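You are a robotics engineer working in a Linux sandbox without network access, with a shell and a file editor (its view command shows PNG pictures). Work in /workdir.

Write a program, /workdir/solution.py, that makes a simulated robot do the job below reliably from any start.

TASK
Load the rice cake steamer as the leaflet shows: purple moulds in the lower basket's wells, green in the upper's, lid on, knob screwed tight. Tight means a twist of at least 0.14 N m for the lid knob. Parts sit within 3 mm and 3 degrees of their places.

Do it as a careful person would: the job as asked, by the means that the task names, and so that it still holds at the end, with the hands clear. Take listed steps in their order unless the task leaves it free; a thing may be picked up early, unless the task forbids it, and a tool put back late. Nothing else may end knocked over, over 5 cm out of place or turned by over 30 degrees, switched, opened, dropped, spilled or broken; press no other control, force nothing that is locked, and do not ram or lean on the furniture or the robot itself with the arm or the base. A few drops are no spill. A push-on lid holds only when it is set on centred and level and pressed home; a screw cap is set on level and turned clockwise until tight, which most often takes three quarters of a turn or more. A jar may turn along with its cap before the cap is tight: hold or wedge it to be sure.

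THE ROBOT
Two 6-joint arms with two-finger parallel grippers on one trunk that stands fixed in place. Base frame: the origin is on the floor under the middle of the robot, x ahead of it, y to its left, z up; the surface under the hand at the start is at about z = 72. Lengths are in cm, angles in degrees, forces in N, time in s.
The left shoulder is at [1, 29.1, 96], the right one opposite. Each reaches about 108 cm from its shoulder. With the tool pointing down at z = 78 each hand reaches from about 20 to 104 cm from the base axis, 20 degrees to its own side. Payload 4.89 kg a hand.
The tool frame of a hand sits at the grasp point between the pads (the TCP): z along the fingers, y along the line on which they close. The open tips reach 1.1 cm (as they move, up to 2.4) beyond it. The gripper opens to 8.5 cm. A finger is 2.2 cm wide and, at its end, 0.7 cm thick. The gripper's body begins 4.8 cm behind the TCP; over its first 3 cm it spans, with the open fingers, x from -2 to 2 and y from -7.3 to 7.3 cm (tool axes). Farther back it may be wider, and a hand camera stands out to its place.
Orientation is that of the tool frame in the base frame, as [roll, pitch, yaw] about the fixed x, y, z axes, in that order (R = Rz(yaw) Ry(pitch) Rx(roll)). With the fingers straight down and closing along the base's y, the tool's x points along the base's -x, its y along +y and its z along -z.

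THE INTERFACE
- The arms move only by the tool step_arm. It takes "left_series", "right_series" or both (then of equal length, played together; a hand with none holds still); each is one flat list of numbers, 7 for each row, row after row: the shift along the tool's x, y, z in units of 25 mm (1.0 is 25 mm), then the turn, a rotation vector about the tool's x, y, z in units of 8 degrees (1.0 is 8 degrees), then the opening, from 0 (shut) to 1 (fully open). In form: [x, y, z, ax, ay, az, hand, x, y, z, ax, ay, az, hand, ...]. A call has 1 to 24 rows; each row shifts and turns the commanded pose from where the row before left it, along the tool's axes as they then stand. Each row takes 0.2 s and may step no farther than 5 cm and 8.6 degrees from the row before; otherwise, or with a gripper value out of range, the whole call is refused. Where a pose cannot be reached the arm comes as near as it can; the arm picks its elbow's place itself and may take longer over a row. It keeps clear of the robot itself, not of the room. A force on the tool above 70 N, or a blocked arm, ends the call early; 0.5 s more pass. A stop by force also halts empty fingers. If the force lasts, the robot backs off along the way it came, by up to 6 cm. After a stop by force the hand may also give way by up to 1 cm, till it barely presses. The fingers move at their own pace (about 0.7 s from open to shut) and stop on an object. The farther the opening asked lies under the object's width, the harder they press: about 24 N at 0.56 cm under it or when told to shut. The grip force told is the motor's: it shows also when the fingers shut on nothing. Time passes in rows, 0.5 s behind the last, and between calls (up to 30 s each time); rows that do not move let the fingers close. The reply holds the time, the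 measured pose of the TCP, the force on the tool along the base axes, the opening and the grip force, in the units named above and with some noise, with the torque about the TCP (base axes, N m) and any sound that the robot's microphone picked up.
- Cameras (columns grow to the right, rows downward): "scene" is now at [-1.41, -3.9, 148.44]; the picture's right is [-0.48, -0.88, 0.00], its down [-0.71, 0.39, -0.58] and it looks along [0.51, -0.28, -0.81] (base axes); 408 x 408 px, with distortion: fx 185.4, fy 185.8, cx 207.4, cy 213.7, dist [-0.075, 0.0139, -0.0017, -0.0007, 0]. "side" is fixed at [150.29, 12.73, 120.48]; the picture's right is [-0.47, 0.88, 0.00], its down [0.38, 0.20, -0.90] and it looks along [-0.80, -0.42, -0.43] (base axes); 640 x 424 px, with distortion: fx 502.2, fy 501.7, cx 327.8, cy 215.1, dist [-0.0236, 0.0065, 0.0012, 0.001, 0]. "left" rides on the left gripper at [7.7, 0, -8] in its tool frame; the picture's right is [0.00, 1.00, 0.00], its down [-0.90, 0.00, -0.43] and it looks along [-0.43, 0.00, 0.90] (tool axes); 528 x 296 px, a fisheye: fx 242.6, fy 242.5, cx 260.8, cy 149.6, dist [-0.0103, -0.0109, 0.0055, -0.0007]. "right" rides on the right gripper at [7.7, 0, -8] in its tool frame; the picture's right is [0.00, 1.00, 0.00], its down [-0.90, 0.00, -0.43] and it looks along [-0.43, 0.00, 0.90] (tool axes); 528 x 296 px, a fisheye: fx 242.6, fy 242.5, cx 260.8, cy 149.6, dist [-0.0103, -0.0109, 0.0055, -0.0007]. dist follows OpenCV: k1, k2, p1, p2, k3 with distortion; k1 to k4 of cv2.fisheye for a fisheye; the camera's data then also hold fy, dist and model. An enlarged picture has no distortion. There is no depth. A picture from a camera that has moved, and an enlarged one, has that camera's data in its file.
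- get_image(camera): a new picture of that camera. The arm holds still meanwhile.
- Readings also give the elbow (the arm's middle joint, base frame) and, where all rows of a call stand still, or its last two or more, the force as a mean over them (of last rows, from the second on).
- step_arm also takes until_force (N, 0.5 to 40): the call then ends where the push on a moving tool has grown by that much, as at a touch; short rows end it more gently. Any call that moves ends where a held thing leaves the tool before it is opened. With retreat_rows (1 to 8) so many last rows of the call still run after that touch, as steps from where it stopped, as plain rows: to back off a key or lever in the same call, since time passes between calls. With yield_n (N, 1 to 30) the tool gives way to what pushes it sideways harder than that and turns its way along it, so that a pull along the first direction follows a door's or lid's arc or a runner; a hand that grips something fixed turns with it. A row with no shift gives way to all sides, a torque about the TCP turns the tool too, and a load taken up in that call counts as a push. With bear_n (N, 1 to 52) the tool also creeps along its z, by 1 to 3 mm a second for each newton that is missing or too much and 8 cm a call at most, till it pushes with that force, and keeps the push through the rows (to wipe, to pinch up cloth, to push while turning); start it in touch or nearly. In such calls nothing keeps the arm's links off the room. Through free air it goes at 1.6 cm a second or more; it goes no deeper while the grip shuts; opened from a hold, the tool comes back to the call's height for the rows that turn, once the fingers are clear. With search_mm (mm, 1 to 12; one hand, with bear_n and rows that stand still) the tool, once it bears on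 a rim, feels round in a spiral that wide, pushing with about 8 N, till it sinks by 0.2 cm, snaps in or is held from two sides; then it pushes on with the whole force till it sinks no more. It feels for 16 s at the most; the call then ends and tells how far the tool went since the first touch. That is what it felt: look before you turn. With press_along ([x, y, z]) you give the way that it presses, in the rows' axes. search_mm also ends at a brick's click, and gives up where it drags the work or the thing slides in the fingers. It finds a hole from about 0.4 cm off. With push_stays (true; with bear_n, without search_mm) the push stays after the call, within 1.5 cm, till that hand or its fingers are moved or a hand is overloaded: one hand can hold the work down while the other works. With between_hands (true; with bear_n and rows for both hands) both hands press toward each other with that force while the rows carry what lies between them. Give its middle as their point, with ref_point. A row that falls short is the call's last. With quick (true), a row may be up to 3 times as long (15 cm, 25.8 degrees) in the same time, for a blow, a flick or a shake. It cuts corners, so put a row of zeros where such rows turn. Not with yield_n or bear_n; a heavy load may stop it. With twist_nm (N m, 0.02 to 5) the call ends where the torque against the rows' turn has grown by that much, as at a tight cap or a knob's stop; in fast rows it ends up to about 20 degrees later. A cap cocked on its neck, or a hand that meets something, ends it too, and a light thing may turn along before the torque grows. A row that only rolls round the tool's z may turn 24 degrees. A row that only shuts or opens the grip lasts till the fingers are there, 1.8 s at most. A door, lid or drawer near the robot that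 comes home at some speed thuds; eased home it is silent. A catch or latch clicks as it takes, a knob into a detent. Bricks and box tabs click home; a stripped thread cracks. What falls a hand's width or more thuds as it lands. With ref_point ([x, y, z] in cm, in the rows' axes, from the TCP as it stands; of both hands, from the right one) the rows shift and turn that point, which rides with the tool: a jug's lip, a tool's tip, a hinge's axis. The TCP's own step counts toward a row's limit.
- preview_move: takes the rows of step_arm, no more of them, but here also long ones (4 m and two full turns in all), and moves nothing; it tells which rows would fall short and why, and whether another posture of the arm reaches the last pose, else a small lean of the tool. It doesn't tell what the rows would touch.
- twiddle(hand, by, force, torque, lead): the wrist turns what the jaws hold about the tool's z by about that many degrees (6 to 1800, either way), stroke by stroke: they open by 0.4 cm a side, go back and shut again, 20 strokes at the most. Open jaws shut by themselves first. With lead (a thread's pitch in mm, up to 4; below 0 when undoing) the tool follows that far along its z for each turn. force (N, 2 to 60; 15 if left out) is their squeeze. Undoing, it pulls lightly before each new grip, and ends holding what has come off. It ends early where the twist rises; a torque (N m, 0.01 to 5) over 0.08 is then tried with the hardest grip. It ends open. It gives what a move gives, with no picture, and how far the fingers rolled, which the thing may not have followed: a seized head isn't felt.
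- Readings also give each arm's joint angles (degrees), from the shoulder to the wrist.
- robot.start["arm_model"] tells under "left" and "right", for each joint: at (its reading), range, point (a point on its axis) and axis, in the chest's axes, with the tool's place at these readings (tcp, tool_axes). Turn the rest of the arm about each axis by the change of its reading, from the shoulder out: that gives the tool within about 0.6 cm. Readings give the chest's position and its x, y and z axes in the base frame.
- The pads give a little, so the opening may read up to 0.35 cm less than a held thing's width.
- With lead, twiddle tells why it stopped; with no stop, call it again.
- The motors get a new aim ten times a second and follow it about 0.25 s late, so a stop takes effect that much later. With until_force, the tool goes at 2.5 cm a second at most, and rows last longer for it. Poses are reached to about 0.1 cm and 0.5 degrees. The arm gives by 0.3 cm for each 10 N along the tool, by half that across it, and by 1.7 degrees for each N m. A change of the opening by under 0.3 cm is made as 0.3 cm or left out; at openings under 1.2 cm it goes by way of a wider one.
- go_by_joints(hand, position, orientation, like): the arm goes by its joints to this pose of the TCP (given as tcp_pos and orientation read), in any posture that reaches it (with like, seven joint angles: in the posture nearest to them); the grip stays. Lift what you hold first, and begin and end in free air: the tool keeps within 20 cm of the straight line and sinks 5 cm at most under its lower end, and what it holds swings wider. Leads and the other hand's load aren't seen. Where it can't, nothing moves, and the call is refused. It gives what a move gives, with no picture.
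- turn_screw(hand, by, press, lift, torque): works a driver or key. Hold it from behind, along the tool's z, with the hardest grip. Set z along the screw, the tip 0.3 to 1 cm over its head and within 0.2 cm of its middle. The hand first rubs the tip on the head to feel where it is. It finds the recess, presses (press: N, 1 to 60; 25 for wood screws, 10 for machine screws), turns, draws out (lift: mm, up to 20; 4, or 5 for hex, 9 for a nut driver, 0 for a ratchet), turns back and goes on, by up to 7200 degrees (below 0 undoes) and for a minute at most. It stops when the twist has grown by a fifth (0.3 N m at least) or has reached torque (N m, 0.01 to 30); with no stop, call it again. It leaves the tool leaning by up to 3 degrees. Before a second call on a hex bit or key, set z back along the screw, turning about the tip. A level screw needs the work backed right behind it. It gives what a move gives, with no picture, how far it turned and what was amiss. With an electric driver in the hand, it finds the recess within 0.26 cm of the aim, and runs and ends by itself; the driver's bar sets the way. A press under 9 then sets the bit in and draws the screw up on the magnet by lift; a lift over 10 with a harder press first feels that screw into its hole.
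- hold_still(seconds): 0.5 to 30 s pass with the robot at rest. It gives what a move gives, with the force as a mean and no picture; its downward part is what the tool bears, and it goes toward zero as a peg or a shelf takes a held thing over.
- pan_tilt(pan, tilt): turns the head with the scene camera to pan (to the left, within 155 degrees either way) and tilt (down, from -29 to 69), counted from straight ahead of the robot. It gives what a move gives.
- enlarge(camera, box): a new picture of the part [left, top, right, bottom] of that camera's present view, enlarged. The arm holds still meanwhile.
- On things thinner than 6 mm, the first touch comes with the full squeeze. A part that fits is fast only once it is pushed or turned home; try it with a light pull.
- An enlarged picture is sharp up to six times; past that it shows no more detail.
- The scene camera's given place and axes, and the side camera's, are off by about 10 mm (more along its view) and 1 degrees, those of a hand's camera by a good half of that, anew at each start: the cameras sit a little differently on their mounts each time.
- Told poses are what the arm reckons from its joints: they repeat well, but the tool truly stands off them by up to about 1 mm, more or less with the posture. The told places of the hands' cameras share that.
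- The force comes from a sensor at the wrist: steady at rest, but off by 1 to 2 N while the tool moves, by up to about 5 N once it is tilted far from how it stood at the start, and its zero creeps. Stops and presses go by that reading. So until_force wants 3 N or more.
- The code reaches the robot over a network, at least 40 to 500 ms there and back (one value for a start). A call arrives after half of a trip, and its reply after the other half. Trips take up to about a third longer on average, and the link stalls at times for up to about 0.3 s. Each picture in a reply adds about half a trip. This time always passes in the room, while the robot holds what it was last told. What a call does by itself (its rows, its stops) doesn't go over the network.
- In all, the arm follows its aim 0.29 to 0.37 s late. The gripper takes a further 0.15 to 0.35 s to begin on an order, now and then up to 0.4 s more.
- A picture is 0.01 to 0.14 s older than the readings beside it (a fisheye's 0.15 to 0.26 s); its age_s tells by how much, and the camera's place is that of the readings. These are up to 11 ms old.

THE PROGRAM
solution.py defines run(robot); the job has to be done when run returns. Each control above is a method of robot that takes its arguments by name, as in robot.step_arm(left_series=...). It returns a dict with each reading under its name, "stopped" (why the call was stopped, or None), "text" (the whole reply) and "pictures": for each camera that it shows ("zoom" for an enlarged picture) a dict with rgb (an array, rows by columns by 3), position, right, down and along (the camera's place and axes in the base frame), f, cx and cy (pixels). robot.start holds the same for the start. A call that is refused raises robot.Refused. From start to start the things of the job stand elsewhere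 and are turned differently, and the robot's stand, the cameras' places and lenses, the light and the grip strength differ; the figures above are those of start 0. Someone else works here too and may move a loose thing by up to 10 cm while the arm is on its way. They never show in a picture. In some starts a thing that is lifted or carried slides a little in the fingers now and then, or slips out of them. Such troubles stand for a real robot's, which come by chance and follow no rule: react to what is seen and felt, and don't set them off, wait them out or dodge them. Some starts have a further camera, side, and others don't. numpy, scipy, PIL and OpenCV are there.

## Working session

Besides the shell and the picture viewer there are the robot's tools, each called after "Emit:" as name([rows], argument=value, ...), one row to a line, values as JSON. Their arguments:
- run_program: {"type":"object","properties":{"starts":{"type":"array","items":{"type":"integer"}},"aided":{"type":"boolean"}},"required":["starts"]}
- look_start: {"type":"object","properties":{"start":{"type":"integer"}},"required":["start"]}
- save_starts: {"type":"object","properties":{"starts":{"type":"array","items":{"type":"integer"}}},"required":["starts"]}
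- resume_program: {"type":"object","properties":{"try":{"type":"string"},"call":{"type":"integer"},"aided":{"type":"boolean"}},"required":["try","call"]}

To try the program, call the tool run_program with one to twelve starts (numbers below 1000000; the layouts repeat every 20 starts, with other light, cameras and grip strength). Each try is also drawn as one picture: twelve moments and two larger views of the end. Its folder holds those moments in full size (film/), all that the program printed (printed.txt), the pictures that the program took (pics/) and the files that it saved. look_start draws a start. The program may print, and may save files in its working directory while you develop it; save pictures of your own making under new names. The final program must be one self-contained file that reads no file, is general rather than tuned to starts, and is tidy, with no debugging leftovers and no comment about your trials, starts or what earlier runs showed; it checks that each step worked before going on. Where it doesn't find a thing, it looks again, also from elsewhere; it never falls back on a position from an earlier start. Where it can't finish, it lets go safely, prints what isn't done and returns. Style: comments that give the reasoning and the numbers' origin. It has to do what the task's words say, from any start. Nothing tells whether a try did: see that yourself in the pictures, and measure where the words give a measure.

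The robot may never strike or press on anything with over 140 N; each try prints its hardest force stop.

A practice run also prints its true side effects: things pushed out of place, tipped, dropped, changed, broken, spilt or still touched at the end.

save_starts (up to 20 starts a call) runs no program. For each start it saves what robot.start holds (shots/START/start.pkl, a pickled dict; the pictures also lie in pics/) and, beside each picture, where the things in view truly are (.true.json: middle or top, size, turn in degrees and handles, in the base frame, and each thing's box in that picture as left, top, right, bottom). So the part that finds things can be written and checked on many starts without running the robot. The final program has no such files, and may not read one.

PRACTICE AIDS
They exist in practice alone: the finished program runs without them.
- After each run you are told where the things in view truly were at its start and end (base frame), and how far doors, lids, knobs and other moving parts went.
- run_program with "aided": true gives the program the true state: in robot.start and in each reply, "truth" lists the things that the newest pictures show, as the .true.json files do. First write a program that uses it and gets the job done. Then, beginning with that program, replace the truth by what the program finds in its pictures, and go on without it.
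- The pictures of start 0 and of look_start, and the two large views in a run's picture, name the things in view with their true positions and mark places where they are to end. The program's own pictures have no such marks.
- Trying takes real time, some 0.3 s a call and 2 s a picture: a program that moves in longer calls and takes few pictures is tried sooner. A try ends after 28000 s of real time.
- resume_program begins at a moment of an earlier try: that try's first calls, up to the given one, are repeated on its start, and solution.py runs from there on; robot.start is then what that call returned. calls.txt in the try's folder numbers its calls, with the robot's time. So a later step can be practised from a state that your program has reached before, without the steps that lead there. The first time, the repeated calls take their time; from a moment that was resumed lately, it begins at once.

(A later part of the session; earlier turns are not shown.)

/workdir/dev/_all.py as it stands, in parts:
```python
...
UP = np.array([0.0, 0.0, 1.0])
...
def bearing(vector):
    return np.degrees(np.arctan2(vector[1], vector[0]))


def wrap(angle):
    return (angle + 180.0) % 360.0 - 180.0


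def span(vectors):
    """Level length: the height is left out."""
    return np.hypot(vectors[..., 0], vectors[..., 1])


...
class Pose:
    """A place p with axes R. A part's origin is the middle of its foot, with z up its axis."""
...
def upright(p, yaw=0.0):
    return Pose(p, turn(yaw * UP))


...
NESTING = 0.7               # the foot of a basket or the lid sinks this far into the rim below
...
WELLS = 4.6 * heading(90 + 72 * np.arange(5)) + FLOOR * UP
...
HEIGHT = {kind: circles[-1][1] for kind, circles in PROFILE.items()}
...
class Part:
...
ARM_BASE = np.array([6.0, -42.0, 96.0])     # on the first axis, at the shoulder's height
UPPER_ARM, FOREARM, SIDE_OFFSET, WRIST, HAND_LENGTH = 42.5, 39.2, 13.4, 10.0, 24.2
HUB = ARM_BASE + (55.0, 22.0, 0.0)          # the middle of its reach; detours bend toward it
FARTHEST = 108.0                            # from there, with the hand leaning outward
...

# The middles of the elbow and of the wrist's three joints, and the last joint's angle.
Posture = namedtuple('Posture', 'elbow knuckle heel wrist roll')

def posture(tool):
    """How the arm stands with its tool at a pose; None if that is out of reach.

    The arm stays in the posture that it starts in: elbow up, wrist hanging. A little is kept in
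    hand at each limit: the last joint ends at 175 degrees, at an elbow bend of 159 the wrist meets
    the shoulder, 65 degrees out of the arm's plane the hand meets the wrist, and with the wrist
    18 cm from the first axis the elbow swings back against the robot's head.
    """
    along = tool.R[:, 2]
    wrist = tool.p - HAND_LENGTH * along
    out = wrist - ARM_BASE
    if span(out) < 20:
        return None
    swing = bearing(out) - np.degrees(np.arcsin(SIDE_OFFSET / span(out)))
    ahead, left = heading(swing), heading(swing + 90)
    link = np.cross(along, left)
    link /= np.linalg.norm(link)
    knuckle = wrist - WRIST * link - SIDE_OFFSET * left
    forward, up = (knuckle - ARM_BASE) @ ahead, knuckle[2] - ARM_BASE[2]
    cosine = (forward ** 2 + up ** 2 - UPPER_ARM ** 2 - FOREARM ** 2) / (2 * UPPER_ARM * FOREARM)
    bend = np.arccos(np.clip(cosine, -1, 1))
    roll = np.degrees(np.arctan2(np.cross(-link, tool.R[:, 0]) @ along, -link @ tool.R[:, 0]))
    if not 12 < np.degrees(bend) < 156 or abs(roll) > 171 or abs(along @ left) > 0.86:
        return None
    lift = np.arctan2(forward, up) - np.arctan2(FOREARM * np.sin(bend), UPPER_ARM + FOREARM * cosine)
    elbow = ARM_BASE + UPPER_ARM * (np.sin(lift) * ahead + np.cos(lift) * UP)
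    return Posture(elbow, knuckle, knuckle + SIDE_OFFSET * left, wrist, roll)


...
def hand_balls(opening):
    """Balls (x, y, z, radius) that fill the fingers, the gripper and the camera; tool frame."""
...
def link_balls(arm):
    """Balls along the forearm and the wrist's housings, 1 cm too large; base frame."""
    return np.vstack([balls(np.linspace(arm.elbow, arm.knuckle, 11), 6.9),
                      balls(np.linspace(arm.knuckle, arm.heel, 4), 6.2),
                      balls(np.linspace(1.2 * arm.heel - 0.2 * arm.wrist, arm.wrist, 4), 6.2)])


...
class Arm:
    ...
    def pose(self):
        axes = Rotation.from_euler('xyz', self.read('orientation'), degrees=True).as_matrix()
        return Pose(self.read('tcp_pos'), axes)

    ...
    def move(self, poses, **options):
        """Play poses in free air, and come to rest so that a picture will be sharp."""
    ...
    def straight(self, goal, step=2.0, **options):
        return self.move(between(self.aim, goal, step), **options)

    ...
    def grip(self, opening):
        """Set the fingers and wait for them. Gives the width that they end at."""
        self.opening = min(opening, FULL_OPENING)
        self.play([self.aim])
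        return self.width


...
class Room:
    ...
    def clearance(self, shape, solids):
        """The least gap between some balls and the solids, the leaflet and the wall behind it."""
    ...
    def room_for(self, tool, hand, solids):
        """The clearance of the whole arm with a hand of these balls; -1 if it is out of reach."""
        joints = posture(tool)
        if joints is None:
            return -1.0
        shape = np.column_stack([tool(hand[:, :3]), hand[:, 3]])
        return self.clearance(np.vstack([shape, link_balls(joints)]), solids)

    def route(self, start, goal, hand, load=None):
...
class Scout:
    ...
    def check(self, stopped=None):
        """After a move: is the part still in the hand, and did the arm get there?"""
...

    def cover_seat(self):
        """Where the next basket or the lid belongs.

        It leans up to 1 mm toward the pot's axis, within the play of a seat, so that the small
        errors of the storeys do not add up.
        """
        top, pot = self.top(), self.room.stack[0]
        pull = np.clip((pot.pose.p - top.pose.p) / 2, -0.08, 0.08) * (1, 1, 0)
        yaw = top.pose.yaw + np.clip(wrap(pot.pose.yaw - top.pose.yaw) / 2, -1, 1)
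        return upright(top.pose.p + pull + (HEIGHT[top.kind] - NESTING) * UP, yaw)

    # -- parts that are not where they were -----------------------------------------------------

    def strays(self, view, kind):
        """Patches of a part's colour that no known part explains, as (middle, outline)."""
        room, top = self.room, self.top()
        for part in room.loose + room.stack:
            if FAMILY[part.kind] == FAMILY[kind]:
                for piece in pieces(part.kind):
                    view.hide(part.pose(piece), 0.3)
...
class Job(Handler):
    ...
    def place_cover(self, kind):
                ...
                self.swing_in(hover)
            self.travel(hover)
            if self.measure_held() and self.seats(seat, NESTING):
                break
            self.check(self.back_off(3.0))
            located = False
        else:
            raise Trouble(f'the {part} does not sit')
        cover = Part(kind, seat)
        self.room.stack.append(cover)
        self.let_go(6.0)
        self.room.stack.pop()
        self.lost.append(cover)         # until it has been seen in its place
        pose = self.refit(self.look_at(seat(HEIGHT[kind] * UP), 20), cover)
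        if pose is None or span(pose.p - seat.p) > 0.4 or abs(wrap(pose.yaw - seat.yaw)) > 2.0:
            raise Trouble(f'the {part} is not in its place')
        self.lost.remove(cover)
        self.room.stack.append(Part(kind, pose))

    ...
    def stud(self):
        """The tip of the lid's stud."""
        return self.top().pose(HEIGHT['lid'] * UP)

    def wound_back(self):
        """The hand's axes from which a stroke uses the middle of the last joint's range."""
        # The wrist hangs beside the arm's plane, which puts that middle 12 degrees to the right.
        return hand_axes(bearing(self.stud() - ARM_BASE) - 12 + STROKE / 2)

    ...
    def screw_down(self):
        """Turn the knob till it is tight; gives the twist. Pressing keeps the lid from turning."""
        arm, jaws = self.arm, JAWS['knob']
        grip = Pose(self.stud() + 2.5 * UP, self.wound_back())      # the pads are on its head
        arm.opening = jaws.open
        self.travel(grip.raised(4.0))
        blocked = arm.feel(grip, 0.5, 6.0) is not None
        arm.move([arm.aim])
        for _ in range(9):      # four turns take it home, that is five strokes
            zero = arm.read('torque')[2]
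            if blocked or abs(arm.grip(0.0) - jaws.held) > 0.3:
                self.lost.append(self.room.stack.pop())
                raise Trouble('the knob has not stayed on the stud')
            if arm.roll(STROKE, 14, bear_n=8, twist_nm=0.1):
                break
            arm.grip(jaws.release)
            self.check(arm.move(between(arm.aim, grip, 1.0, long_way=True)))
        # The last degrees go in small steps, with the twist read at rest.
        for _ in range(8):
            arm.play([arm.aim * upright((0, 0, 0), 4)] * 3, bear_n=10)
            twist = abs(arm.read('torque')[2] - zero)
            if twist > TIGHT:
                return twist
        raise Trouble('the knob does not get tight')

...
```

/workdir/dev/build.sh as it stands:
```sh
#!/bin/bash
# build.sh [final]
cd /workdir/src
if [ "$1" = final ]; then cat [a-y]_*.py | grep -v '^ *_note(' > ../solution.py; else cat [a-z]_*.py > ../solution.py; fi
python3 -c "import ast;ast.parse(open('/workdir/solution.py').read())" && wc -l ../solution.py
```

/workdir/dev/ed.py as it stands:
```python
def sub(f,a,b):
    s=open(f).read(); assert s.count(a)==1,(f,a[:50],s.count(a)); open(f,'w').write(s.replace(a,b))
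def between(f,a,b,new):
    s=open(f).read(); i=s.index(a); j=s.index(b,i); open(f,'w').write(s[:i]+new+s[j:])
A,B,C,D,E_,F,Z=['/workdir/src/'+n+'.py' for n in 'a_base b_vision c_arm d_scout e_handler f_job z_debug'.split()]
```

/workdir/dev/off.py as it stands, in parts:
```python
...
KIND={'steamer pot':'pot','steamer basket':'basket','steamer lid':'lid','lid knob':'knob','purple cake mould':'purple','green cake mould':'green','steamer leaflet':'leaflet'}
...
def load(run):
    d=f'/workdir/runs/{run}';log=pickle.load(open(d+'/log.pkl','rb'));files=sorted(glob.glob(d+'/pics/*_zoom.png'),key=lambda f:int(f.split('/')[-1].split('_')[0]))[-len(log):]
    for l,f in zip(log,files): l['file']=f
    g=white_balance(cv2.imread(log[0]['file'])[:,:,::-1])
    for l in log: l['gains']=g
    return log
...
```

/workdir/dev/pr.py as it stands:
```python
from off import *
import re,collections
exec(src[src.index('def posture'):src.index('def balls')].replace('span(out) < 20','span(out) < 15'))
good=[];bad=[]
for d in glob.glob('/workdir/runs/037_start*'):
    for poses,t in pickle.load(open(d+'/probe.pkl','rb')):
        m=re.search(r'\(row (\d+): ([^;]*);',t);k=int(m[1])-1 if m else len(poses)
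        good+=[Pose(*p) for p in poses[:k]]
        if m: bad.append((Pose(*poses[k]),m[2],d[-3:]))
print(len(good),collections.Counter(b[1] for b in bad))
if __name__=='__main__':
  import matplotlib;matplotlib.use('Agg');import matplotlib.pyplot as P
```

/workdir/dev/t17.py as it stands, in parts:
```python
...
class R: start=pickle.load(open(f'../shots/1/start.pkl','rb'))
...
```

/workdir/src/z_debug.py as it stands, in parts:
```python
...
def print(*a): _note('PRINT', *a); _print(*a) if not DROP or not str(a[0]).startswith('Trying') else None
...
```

```bash
cd /workdir/dev && python3 - <<'E'
from pr import *
H=hand_balls(8.5)
def feats(t):
    q=posture(t);left=(q.heel-q.knuckle)/SIDE_OFFSET;P=t(H[:,:3]);W=np.linspace(q.heel,q.wrist,3)
    ua=np.linspace(ARM_BASE,q.elbow,16)+13.8*left
    f={}
    f['hand-sh']=(np.linalg.norm(P-(ARM_BASE+13.8*left),axis=1)-H[:,3]).min()
    f['hand-ua']=(np.linalg.norm(P[:,None]-ua,axis=2)-H[:,3:]).min()
    f['hand-base']=(np.linalg.norm(P-ARM_BASE,axis=1)-H[:,3]).min()
    f['wrist-ua']=np.linalg.norm(W[:,None]-ua,axis=2).min()
    f['kn-base']=np.linalg.norm(q.knuckle-ARM_BASE)
    f['-elbow_y']=-q.elbow[1] if q.elbow[0]<10 else 40
    f['swing']=bearing(left)-90
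    return f
FB=[feats(b[0]) for b in bad];FG=[feats(g) for g in good[::3]]
for k in FB[0]: print(k,'good',np.percentile([f[k] for f in FG],(0,.1,1,5)).round(1))
for f,b in sorted(zip(FB,bad),key=lambda x:-x[0]['-elbow_y'])[:34]: print({k:round(float(v),1) for k,v in f.items()},b[0].p.round(0))
E
```

```text
23002 Counter({"the arm would meet the robot's body": 57})
hand-sh good [ 6.3  7.8 10.3 13.7]
hand-ua good [ 6.3  7.8 10.3 13.6]
hand-base good [10.2 12.1 14.8 17.5]
wrist-ua good [16.  16.1 16.6 18.5]
kn-base good [17.3 17.4 18.  20.1]
-elbow_y good [ 9.  10.9 17.6 25.8]
swing good [-90.9 -83.2 -64.1 -48.6]
{'hand-sh': 27.1, 'hand-ua': 26.4, 'hand-base': 29.8, 'wrist-ua': 20.2, 'kn-base': 22.1, '-elbow_y': 40.0, 'swing': 36.2} [23. -9. 76.]
{'hand-sh': 6.2, 'hand-ua': 6.2, 'hand-base': 16.4, 'wrist-ua': 17.5, 'kn-base': 18.9, '-elbow_y': 38.0, 'swing': -24.3} [ 24. -27.  83.]
{'hand-sh': 5.6, 'hand-ua': 5.6, 'hand-base': 11.5, 'wrist-ua': 16.7, 'kn-base': 18.0, '-elbow_y': 35.0, 'swing': -13.8} [ 25. -33.  88.]
{'hand-sh': 6.0, 'hand-ua': 6.0, 'hand-base': 12.7, 'wrist-ua': 18.2, 'kn-base': 19.8, '-elbow_y': 34.3, 'swing': -21.9} [ 24. -34.  85.]
{'hand-sh': 8.0, 'hand-ua': 8.0, 'hand-base': 15.4, 'wrist-ua': 24.6, 'kn-base': 27.4, '-elbow_y': 31.5, 'swing': -25.0} [ 24. -28.  95.]
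{'hand-sh': 6.7, 'hand-ua': 6.7, 'hand-base': 16.2, 'wrist-ua': 19.0, 'kn-base': 20.7, '-elbow_y': 29.5, 'swing': -43.5} [ 27. -38.  86.]
{'hand-sh': 7.8, 'hand-ua': 7.8, 'hand-base': 19.0, 'wrist-ua': 19.6, 'kn-base': 21.4, '-elbow_y': 28.9, 'swing': -33.1} [ 28. -24.  92.]
{'hand-sh': 6.0, 'hand-ua': 6.0, 'hand-base': 15.6, 'wrist-ua': 16.4, 'kn-base': 17.7, '-elbow_y': 28.5, 'swing': -27.6} [ 30. -30.  89.]
{'hand-sh': 6.0, 'hand-ua': 6.0, 'hand-base': 14.5, 'wrist-ua': 20.2, 'kn-base': 22.0, '-elbow_y': 27.5, 'swing': -83.9} [ 24. -50.  86.]
{'hand-sh': 6.5, 'hand-ua': 6.5, 'hand-base': 13.7, 'wrist-ua': 19.1, 'kn-base': 20.8, '-elbow_y': 26.2, 'swing': -50.8} [ 25. -39.  87.]
{'hand-sh': 7.1, 'hand-ua': 7.1, 'hand-base': 13.1, 'wrist-ua': 17.2, 'kn-base': 18.6, '-elbow_y': 25.6, 'swing': -29.2} [ 25. -35.  89.]
{'hand-sh': 7.1, 'hand-ua': 7.1, 'hand-base': 10.5, 'wrist-ua': 17.0, 'kn-base': 18.4, '-elbow_y': 23.8, 'swing': -32.5} [ 28. -36.  90.]
{'hand-sh': 8.2, 'hand-ua': 8.2, 'hand-base': 15.9, 'wrist-ua': 16.1, 'kn-base': 17.4, '-elbow_y': 21.8, 'swing': -40.3} [ 29. -39.  88.]
{'hand-sh': 5.7, 'hand-ua': 5.7, 'hand-base': 13.6, 'wrist-ua': 28.7, 'kn-base': 32.7, '-elbow_y': 21.7, 'swing': -34.5} [ 21. -32. 103.]
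{'hand-sh': 7.7, 'hand-ua': 7.7, 'hand-base': 17.6, 'wrist-ua': 25.6, 'kn-base': 28.6, '-elbow_y': 20.1, 'swing': -39.8} [ 27. -32. 100.]
{'hand-sh': 8.2, 'hand-ua': 8.2, 'hand-base': 17.1, 'wrist-ua': 19.5, 'kn-base': 21.2, '-elbow_y': 19.6, 'swing': -58.2} [ 31. -43.  90.]
{'hand-sh': 6.4, 'hand-ua': 6.4, 'hand-base': 15.3, 'wrist-ua': 18.4, 'kn-base': 20.0, '-elbow_y': 18.2, 'swing': -41.7} [ 28. -38.  92.]
{'hand-sh': 7.7, 'hand-ua': 7.1, 'hand-base': 17.5, 'wrist-ua': 30.3, 'kn-base': 35.0, '-elbow_y': 18.0, 'swing': -57.4} [ 27. -35. 105.]
{'hand-sh': 5.7, 'hand-ua': 5.7, 'hand-base': 16.0, 'wrist-ua': 17.9, 'kn-base': 19.4, '-elbow_y': 17.9, 'swing': -50.6} [ 30. -41.  90.]
{'hand-sh': 8.0, 'hand-ua': 8.0, 'hand-base': 18.5, 'wrist-ua': 22.4, 'kn-base': 24.6, '-elbow_y': 16.8, 'swing': -67.1} [ 33. -43.  95.]
{'hand-sh': 6.7, 'hand-ua': 6.7, 'hand-base': 14.5, 'wrist-ua': 16.1, 'kn-base': 17.4, '-elbow_y': 16.8, 'swing': -71.7} [ 28. -44.  86.]
{'hand-sh': 8.1, 'hand-ua': 8.1, 'hand-base': 14.6, 'wrist-ua': 23.3, 'kn-base': 25.7, '-elbow_y': 16.6, 'swing': -46.2} [ 27. -42.  97.]
{'hand-sh': 7.1, 'hand-ua': 7.1, 'hand-base': 13.8, 'wrist-ua': 23.3, 'kn-base': 25.7, '-elbow_y': 16.5, 'swing': -64.6} [ 26. -46.  94.]
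{'hand-sh': 6.8, 'hand-ua': 6.8, 'hand-base': 17.5, 'wrist-ua': 25.5, 'kn-base': 28.5, '-elbow_y': 15.2, 'swing': -73.8} [ 30. -44.  98.]
{'hand-sh': 6.7, 'hand-ua': 6.7, 'hand-base': 10.6, 'wrist-ua': 17.7, 'kn-base': 19.2, '-elbow_y': 14.9, 'swing': -47.6} [ 28. -44.  93.]
{'hand-sh': 8.0, 'hand-ua': 8.0, 'hand-base': 11.8, 'wrist-ua': 16.8, 'kn-base': 18.2, '-elbow_y': 14.9, 'swing': -57.7} [ 26. -47.  89.]
{'hand-sh': 7.6, 'hand-ua': 7.6, 'hand-base': 9.2, 'wrist-ua': 17.2, 'kn-base': 18.7, '-elbow_y': 14.8, 'swing': -47.7} [ 27. -42.  91.]
{'hand-sh': 8.1, 'hand-ua': 8.1, 'hand-base': 15.2, 'wrist-ua': 23.2, 'kn-base': 25.6, '-elbow_y': 14.5, 'swing': -48.3} [ 29. -39.  98.]
{'hand-sh': 7.7, 'hand-ua': 7.7, 'hand-base': 13.0, 'wrist-ua': 20.1, 'kn-base': 21.9, '-elbow_y': 14.3, 'swing': -55.2} [ 23. -44.  92.]
{'hand-sh': 6.6, 'hand-ua': 6.6, 'hand-base': 15.6, 'wrist-ua': 17.9, 'kn-base': 19.5, '-elbow_y': 14.0, 'swing': -51.4} [ 29. -41.  92.]
{'hand-sh': 7.5, 'hand-ua': 7.5, 'hand-base': 16.5, 'wrist-ua': 26.3, 'kn-base': 29.5, '-elbow_y': 14.0, 'swing': -53.7} [ 28. -36. 101.]
{'hand-sh': 8.2, 'hand-ua': 8.2, 'hand-base': 14.0, 'wrist-ua': 18.4, 'kn-base': 20.0, '-elbow_y': 13.2, 'swing': -47.7} [ 30. -42.  96.]
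{'hand-sh': 6.0, 'hand-ua': 6.0, 'hand-base': 12.2, 'wrist-ua': 24.4, 'kn-base': 27.1, '-elbow_y': 13.1, 'swing': -47.0} [ 25. -28.  99.]
{'hand-sh': 7.9, 'hand-ua': 7.9, 'hand-base': 18.2, 'wrist-ua': 21.5, 'kn-base': 23.5, '-elbow_y': 12.5, 'swing': -56.3} [ 32. -40.  96.]
```

```bash
cd /workdir/dev && python3 - <<'E'
from pr import *
H=hand_balls(8.5)
for t,_,s in bad:
    q=posture(t);left=(q.heel-q.knuckle)/SIDE_OFFSET;P=t(H[:,:3])
    d=(np.linalg.norm(P-(ARM_BASE+SIDE_OFFSET*left),axis=1)-H[:,3]).min()
    if d>8.3: print(s,round(d,1),t.p.round(0),q.elbow.round(0),round(span(q.wrist-ARM_BASE),1))
print(np.percentile([span(posture(t).wrist-ARM_BASE) for t in good],(0,.1,1)))
E
```

```text
23002 Counter({"the arm would meet the robot's body": 57})
214 15.3 [ 35. -50. 103.] [ -9. -11. 121.] 19.6
214 11.3 [ 28. -38. 106.] [-13.  -8. 114.] 15.3
214 11.2 [ 35. -43. 100.] [-10. -10. 118.] 18.7
214 14.8 [ 33. -51. 102.] [-10.  -9. 118.] 18.0
rt3 13.0 [ 29. -51. 103.] [ -9.  -7. 116.] 17.0
rt3 15.3 [ 25. -54. 100.] [ -8. -10. 120.] 19.6
rt3 8.6 [ 30. -39. 103.] [ -8. -11. 121.] 19.2
rt3 13.6 [ 26. -51.  99.] [-10.  -9. 117.] 17.7
rt3 9.5 [ 34. -43.  97.] [-11.  -8. 116.] 17.8
rt3 8.3 [ 30. -42.  96.] [-20. -13. 113.] 16.6
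rt3 27.1 [23. -9. 76.] [ 14. -36. 137.] 34.4
rt3 13.6 [ 23. -44. 110.] [-12. -10. 118.] 16.2
rt3 8.4 [ 31. -43.  90.] [ -8. -20. 129.] 23.8
[15.08 16.4  20.28]
```

```bash
cd /workdir/dev && python3 - <<'E'
from ed import *
sub(C,'''# The middles of the elbow and of the wrist's three joints, and the last joint's angle.
Posture = namedtuple('Posture', 'elbow knuckle heel wrist roll')''','''# The middles of the shoulder's housing, the elbow and the wrist's three joints; the last angle.
Posture = namedtuple('Posture', 'shoulder elbow knuckle heel wrist roll')''')
between(C,'''    The arm stays in the posture that it starts in''','''    along = tool.R[:, 2]''','''    The arm stays in the posture that it starts in: elbow up, wrist hanging. A little is kept in
    hand at each limit that preview_move tells of: the last joint ends at 175 degrees, at an elbow
    bend of 159 the wrist meets the shoulder, 65 degrees out of the arm's plane the hand meets the
    wrist, and 11 cm from the robot's middle the elbow meets its body.
    """
''')
sub(C,"    if span(out) < 20:\n","    if span(out) < 1.5 * SIDE_OFFSET:       # nearer in, the first joint has to whirl round\n")
sub(C,'''    if not 12 < np.degrees(bend) < 156 or abs(roll) > 171 or abs(along @ left) > 0.86:
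        return None
    lift = np.arctan2(forward, up) - np.arctan2(FOREARM * np.sin(bend), UPPER_ARM + FOREARM * cosine)
    elbow = ARM_BASE + UPPER_ARM * (np.sin(lift) * ahead + np.cos(lift) * UP)
    return Posture(elbow, knuckle, knuckle + SIDE_OFFSET * left, wrist, roll)
''','''    slope = np.arctan2(up, forward) + np.arctan2(np.sin(bend), UPPER_ARM / FOREARM + np.cos(bend))
    elbow = ARM_BASE + UPPER_ARM * (np.cos(slope) * ahead + np.sin(slope) * UP)
    if (not 12 < np.degrees(bend) < 156 or abs(roll) > 171 or abs(along @ left) > 0.86
            or elbow[1] > -14):
        return None
    aside = SIDE_OFFSET * left
    return Posture(ARM_BASE + aside, elbow, knuckle, knuckle + aside, wrist, roll)
''')
sub(C,'''        return self.clearance(np.vstack([shape, link_balls(joints)]), solids)
''','''        to_shoulder = np.linalg.norm(shape[:, :3] - joints.shoulder, axis=1) - shape[:, 3]
        return min(self.clearance(np.vstack([shape, link_balls(joints)]), solids),
                   to_shoulder.min() - SHOULDER_RADIUS)
''')
sub(C,'''HUB = ARM_BASE''','''SHOULDER_RADIUS = 8.5                       # the robot keeps the hand this far from the housing
HUB = ARM_BASE''')
sub(F,'''            arm.grip(jaws.release)
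            self.check(arm.move(between''','''            arm.grip(jaws.release)
            arm.aim = arm.pose      # rid of the push, the hand has sunk to where it is commanded
            self.check(arm.move(between''')
E
python3 - <<'E'
import os;os.chdir('/workdir/dev')
from off import *
L=load('035_start214')
for l in L[:8]:
    t=Pose(l['p'],l['R']);P=posture(t);print(P and P.elbow)
E
time python3 mc.py
```

```text
[-10.91 -42.33 134.99]
[  5.5  -42.01 138.5 ]
[ 21.14 -41.85 135.71]
[ 35.3  -41.76 126.78]
[ -8.42 -34.72 135.31]
[ -9.85 -34.74 134.76]
[-11.79 -45.87 134.4 ]
[ -8.58 -24.42 131.84]
[0, 1, 2, 3, 4, 5, 6, 7, 8, 9, 10, 11, 12, 13, 14, 15, 16, 17, 18, 19]
basket {'ok': 400} []
purple {'ok': 399, 'none': 1} [(7, 'none', [82.0, -28.0])]
basket2 {'ok': 400} []
green {'ok': 399, 'none': 1} [(14, 'none', [34.0, -19.0])]
lid {'none': 27, 'ok': 331, 'none+unseen': 42} [(0, 'none', [111.0, -23.0]), (0, 'none+unseen', [113.0, -18.0]), (4, 'none+unseen', [111.0, -15.0]), (4, 'none+unseen', [113.0, -19.0]), (5, 'none+unseen', [113.0, -21.0]), (7, 'none+unseen', [113.0, -25.0]), (8, 'none', [111.0, -27.0]), (8, 'none+unseen', [112.0, -18.0]), (10, 'none+unseen', [113.0, -18.0]), (10, 'none+unseen', [111.0, -14.0]), (11, 'none+unseen', [111.0, -17.0]), (12, 'none', [112.0, -24.0])]
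knob {'ok': 400} []
real	2m58.616s
user	5m19.132s
sys	0m0.643s
```

```bash
cd /workdir/dev && python3 - <<'E'
from ed import *
E
cat > acc.py <<'E'
# offsets from the pot's axis, by stage
from off import *
rows=[]
for pre in sys.argv[1:]:
  for d in sorted(glob.glob(f'/workdir/runs/{pre}_start*')):
    S=[l for l in pickle.load(open(d+'/log.pkl','rb')) if l['truth']]
    def get(l,kind,z): return [t for t in l['truth'] if KIND.get(t['name'])==kind and abs(t['centre'][2]-z)<.35]
    def seq(kind,z,n=1): return [(l,get(l,kind,z)) for l in S if len(get(l,kind,z))>=n]
    pot,b1,b2,lid,kn=seq('pot',74.7),seq('basket',79.1),seq('basket',83.2),seq('lid',86.8),seq('knob',89.1)
    if not kn: continue
    c=lambda t:np.array(t['centre'][:2]);p0=c(pot[0][1][0]);p1=c(pot[-1][1][0])
    def at(sq,n): return [x for x in sq if x[0]['n']<=n][-1][1]
    nl=lid[0][0]['n']
    P,G=seq('purple',78.5,5),seq('green',82.6,5)
    def w(ms,b):
        W=upright(np.r_[c(b),0],b['yaw'])(WELLS)[:,:2];E=np.array([c(m)-W[np.linalg.norm(W-c(m),axis=1).argmin()] for m in ms]);return E
    wp,wg=w(P[-1][1],at(b1,P[-1][0]['n'])[0]),w(G[-1][1],at(b2,G[-1][0]['n'])[0])
    r=np.r_[p1-p0,c(b1[0][1][0])-p0,c(b2[0][1][0])-p0,c(lid[0][1][0])-p0,c(b1[-1][1][0])-p1,c(b2[-1][1][0])-p1,c(lid[-1][1][0])-p1,wp.mean(0),wg.mean(0)]
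    rows.append(r);f=lambda a:' '.join(f'{round(x*10):2d}' for x in a)
    print(d[-12:],'pot',f(r[:2]),'| placed',f(r[2:4]),',',f(r[4:6]),',',f(r[6:8]),'| end',f(r[8:10]),',',f(r[10:12]),',',f(r[12:14]),'| wells',r[14:].round(2),wp.std(0).mean().round(2),wg.std(0).mean().round(2))
rows=np.array(rows);print(rows.mean(0).round(2));print(rows.std(0).round(2))
E
python3 acc.py 032 035
```

```text
032_start127 pot  0  0 | placed  1  0 ,  0 -1 ,  0  0 | end  1  0 ,  0 -1 ,  1  0 | wells [0.06 0.   0.06 0.02] 0.06 0.06
032_start200 pot  0  0 | placed  0  0 , -1  1 , -1  0 | end  0  0 , -1  0 , -1  0 | wells [ 0.06  0.02 -0.02  0.06] 0.05 0.08
032_start201 pot  0  0 | placed  1  1 ,  1  0 ,  1 -1 | end  1  1 ,  1 -1 ,  1 -2 | wells [ 0.04 -0.02  0.06  0.02] 0.07 0.06
032_start202 pot  0  0 | placed  0  1 ,  0  0 ,  0 -1 | end  1  0 ,  0  0 ,  0 -1 | wells [0.06 0.02 0.04 0.02] 0.07 0.06
032_start203 pot  0  0 | placed  1  1 ,  1  1 ,  1  1 | end  2  1 ,  1  1 ,  1  0 | wells [-0.   -0.08  0.02  0.  ] 0.05 0.08
032_start204 pot  1  0 | placed  1  1 ,  2  1 ,  3  1 | end  1  1 ,  3  1 ,  3  2 | wells [ 0.08  0.   -0.02  0.08] 0.05 0.05
032_start205 pot  0  0 | placed  1  1 ,  0  0 ,  0  0 | end  1  1 ,  1  0 ,  1  1 | wells [ 0.1  -0.04  0.    0.04] 0.02 0.05
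032_start206 pot  1  0 | placed  1  0 ,  0  0 , -1 -1 | end  0  0 , -1  0 , -1  0 | wells [ 0.04  0.    0.06 -0.04] 0.07 0.07
032_start208 pot  1  0 | placed  1  1 ,  0  1 ,  0  0 | end  0  1 ,  0  1 ,  0  0 | wells [ 0.1  -0.02  0.02 -0.02] 0.04 0.08
032_start210 pot  0  0 | placed  0 -1 ,  1 -1 ,  0 -1 | end  0 -1 ,  0 -1 ,  0 -2 | wells [ 0.06 -0.    0.08 -0.06] 0.06 0.04
032_start211 pot  0  0 | placed  0  0 ,  0 -2 ,  0 -2 | end  1  0 ,  0 -2 , -1 -3 | wells [-0.04 -0.02  0.    0.02] 0.06 0.07
035_start204 pot  1  0 | placed  1  0 ,  1 -1 ,  2  0 | end  0  0 ,  1  0 ,  3  0 | wells [0.04 0.08 0.04 0.  ] 0.06 0.07
035_start206 pot  0  0 | placed  0  0 ,  0 -1 , -1 -2 | end  1  0 ,  0 -1 ,  0 -2 | wells [ 0.   -0.02  0.06 -0.08] 0.04 0.04
035_start207 pot  1  0 | placed  0  1 ,  3 -1 ,  3 -2 | end  1  0 ,  2 -1 ,  2 -3 | wells [ 0.06  0.02  0.06 -0.02] 0.05 0.06
035_start209 pot  0  0 | placed  1  0 ,  0  0 ,  0  1 | end  1  0 ,  0  1 ,  0  0 | wells [ 0.06  0.02  0.02 -0.06] 0.05 0.07
035_start212 pot  0  0 | placed  0  0 ,  0  0 ,  0  0 | end  1  0 ,  0  0 , -1  0 | wells [0.04 0.04 0.   0.06] 0.05 0.08
035_start213 pot  0  1 | placed -1 -1 , -1 -1 ,  0  0 | end  0 -1 , -1 -1 , -1 -1 | wells [-0.    0.    0.06  0.06] 0.03 0.06
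035_start215 pot  0  0 | placed  1  1 ,  2  0 ,  2 -1 | end  1  1 ,  2  0 ,  2 -1 | wells [ 0.1  -0.04  0.1  -0.  ] 0.03 0.04
035_start216 pot  0  0 | placed -1  0 ,  0  1 , -2  0 | end -1  0 , -1  0 , -2 -1 | wells [ 0.04 -0.   -0.02 -0.06] 0.09 0.05
035_start217 pot  0  0 | placed  0  0 ,  1 -1 ,  0 -1 | end  0  0 ,  1 -1 ,  0 -2 | wells [ 0.06  0.06  0.02 -0.  ] 0.04 0.08
035_start218 pot  1  0 | placed  0  1 ,  1  0 ,  1 -1 | end  0  0 ,  0 -1 , -1 -3 | wells [0.   0.06 0.02 0.  ] 0.05 0.06
035_start219 pot  0  0 | placed  0  0 ,  0 -1 ,  0  0 | end  0  1 ,  0  0 ,  0  0 | wells [0.06 0.   0.04 0.02] 0.05 0.07
[ 0.03  0.    0.04  0.03  0.05 -0.02  0.04 -0.05  0.05  0.02  0.04 -0.03  0.03 -0.08  0.05  0.    0.03  0.  ]
[0.04 0.02 0.06 0.06 0.09 0.08 0.12 0.09 0.07 0.06 0.1  0.08 0.13 0.13 0.04 0.04 0.03 0.04]
```

```bash
cd /workdir/dev && cat > acc2.py <<'E'
from off import *
import re
for pre in sys.argv[1:]:
  for d in sorted(glob.glob(f'/workdir/runs/{pre}_start*')):
    L={l['n']:l for l in pickle.load(open(d+'/log.pkl','rb'))};rows=[];other=[]
    for line in open(d+'/notes.txt'):
        m=re.match(r'\[(\d+) t\d+\] (refit|held) (basket|pot|lid) .*?err \[([^\]]*)\]',line)
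        if m and int(m[1]) in L:
            l=L[int(m[1])];e=np.array(m[4].split(),float)[:2];yaw=bearing(-l['R'][:,0])
            if 'close_in' in l['tag']: continue
            (rows if m[2]=='refit' and m[3]=='basket' else other).append((m[2],m[3],yaw,e))
    if len(rows)<12: continue
    def M(y): c,s=np.cos(np.radians(y)),np.sin(np.radians(y));return np.array([[1,0,c,-s],[0,1,s,c]])
    A=np.vstack([M(r[2]) for r in rows]);b=np.concatenate([r[3] for r in rows]);x=np.linalg.lstsq(np.vstack([A,[[0,0,.3,0],[0,0,0,.3]]]),np.r_[b,0,0],rcond=None)[0]
    o=lambda a,k:' '.join(str(np.round((r[3]-M(r[2])@x)*100).astype(int)) for r in other if r[:2]==(a,k))
    print(d[-3:],'a',x[:2],'b',x[2:],'res',round((A@x-b).std(),3),'yawsd',round(np.std([r[2] for r in rows])),'pot',o('refit','pot'),'heldB',o('held','basket'),'heldL',o('held','lid'),'lid',o('refit','lid'))
E
python3 acc2.py 032 035
```

```text
127 a [0.03 0.02] b [ 0.02 -0.  ] res 0.03 yawsd 86 pot [1 3] [0 5] heldB [-9  9] [ 6 15] heldL [ 5 -7] lid [-2 -3] [-1  0] [-2 -1]
200 a [-0.03 -0.01] b [ 0.01 -0.  ] res 0.039 yawsd 87 pot [ 1 -1] [-2 -1] heldB [1 2] [ 3 -7] heldL [8 2] lid [-4  3] [-2  3] [-3  0]
201 a [-0.03 -0.06] b [ 0.01 -0.  ] res 0.033 yawsd 72 pot [1 4] [1 5] heldB [-4  6] [5 8] heldL [0 9] lid [-6  3] [-1  2] [1 7]
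202 a [-0.02  0.05] b [ 0.02 -0.01] res 0.039 yawsd 80 pot [9 1] [0 0] heldB [ 0 -6] [5 3] heldL [-4  2] lid [0 0] [ 4 -2] [ 5 -1]
203 a [ 0.04 -0.05] b [0. 0.] res 0.032 yawsd 82 pot [5 5] [-5  7] heldB [-11   5] [-7 11] heldL [3 4] lid [-11  -3] [-9 -1] [-6  6]
204 a [0.16 0.07] b [0.02 0.02] res 0.043 yawsd 95 pot [7 4] [-3  5] heldB [-11  -4] [-14   4] heldL [4 3] lid [-5 -4] [-4 -1] [0 1] [-7  1]
205 a [ 0.01 -0.  ] b [-0.  0.] res 0.035 yawsd 82 pot [2 5] [0 5] heldB [-6  4] [ 0 11] heldL [-1  5] lid [1 5] [2 8] [-5  1]
206 a [-0.05 -0.01] b [ 0.01 -0.  ] res 0.039 yawsd 69 pot [2 2] [ 0 -2] heldB [-7 -4] [2 6] heldL [4 1] lid [0 1] [1 1] [5 6] [ 0 -6]
208 a [0.06 0.07] b [ 0. -0.] res 0.025 yawsd 76 pot [2 5] [-2  3] heldB [-6 -5] [2 2] heldL [ 5 -3] lid [-2  4] [0 3] [3 1]
210 a [-0.04 -0.05] b [0. 0.] res 0.032 yawsd 75 pot [4 1] [1 1] heldB [7 5] [ 2 16] heldL [-1  8] lid [-2 -3] [-1 -4] [0 3]
211 a [-0.02 -0.06] b [ 0.03 -0.02] res 0.031 yawsd 87 pot [ 0 -1] [-5  1] heldB [-8 -7] [0 6] heldL [ 8 -1] lid [-7  0] [-11   2] [-3  5]
204 a [0.13 0.11] b [0.02 0.01] res 0.043 yawsd 95 pot [ 8 -2] [ 1 -1] heldB [-9 -4] [-7  0] heldL [7 4] lid [-5 -3] [ 2 -2] [3 6]
206 a [-0.02 -0.03] b [ 0.01 -0.01] res 0.046 yawsd 61 pot [2 2] [-5  0] heldB [-6  3] [-10   8] heldL [-3 13] lid [1 1] [3 4] [-3  2]
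207 a [0.06 0.01] b [0.02 0.01] res 0.063 yawsd 81 pot [13 -2] [2 4] heldB [ -5 -19] [-12  10] heldL [2 3] lid [2 1] [2 2] [2 2] [4 0]
209 a [0.   0.05] b [-0.    0.02] res 0.029 yawsd 68 pot [2 2] [-4  2] heldB [-8 -1] [1 5] heldL [-3 -4] lid [-3 -3] [-1 -3] [-5  0]
212 a [-0.02 -0.02] b [-0. -0.] res 0.028 yawsd 81 pot [0 2] [-3  0] heldB [ 0 -1] [ 1 -1] heldL [ 10 -10] lid [-10   0] [-7  2] [4 1]
213 a [0.02 0.02] b [-0.01 -0.01] res 0.045 yawsd 48 pot [ 1 -5] [-2 -5] heldB [-3  7] [2 1] heldL [-3 -6] lid [-13   0] [-14   0] [-2  4]
215 a [-0.01 -0.04] b [-0.01 -0.  ] res 0.035 yawsd 66 pot [1 3] [-2  0] heldB [-6 -6] [-4  4] heldL [1 7] lid [-6  4] [-5  6] [-3 11]
216 a [-0.12 -0.1 ] b [ 0.   -0.01] res 0.043 yawsd 65 pot [1 2] [-1  3] heldB [ 8 12] [ 7 -6] heldL [ 3 -1] lid [ 0 -4] [ 5 -3] [0 4]
217 a [-0.04 -0.07] b [ 0.01 -0.01] res 0.026 yawsd 87 pot [2 1] [-1  1] heldB [-5  3] [1 3] [ 3 10] heldL [1 2] [3 5] lid [ 3 -3] [ 3 -3] [4 5]
218 a [ 0.06 -0.09] b [ 0.01 -0.  ] res 0.036 yawsd 85 pot [2 0] [1 2] [-4  9] [-1  0] heldB [4 3] [-14   2] heldL [-1  5] lid [-6  1] [-6 -2] [0 8]
219 a [ 0.05 -0.03] b [ 0.01 -0.01] res 0.023 yawsd 75 pot [2 0] [-3  1] heldB [-3 -2] [ 0 -3] heldL [  0 -11] lid [-7 -4] [-4 -3] [ 0 -1]
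```

```bash
cd /workdir/dev && python3 - <<'E'
from ed import *
between(D,"    def cover_seat(self):","    # -- parts that are not where they were",'''    def cover_seat(self):
        """Where the next basket or the lid belongs: on the top part, its handles over the pot's."""
        top, pot = self.top().pose, self.room.stack[0].pose
        yaw = top.yaw + np.clip(wrap(pot.yaw - top.yaw) / 2, -1, 1)
        return upright(top.p + (HEIGHT[self.top().kind] - NESTING) * UP, yaw)

    def centred(self, pose):
        """A pose shifted by as much as the top part is off the pot's axis.

        A seat has 2 mm of play, which is used to keep the storeys' small errors from adding up.
        """
        offset = np.clip(self.room.stack[0].pose.p - self.top().pose.p, -0.2, 0.2)
        return Pose(pose.p + offset * (1, 1, 0), pose.R)

''')
sub(F,'''        cover = Part(kind, seat)
        self.room.stack.append(cover)
''','''        self.check(self.arm.straight(self.centred(self.arm.aim)))
        seat = self.centred(seat)
        cover = Part(kind, seat)
        self.room.stack.append(cover)
''')
sub(F,'''        grip = Pose(self.stud() + 2.5 * UP, self.wound_back())      # the pads are on its head
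''','''        # The pads are on its head. Stroke by stroke they draw the lid onto the hand's axis.
        grip = self.centred(Pose(self.stud() + 2.5 * UP, self.wound_back()))
''')
E
./build.sh
```

```text
2087 ../solution.py
```

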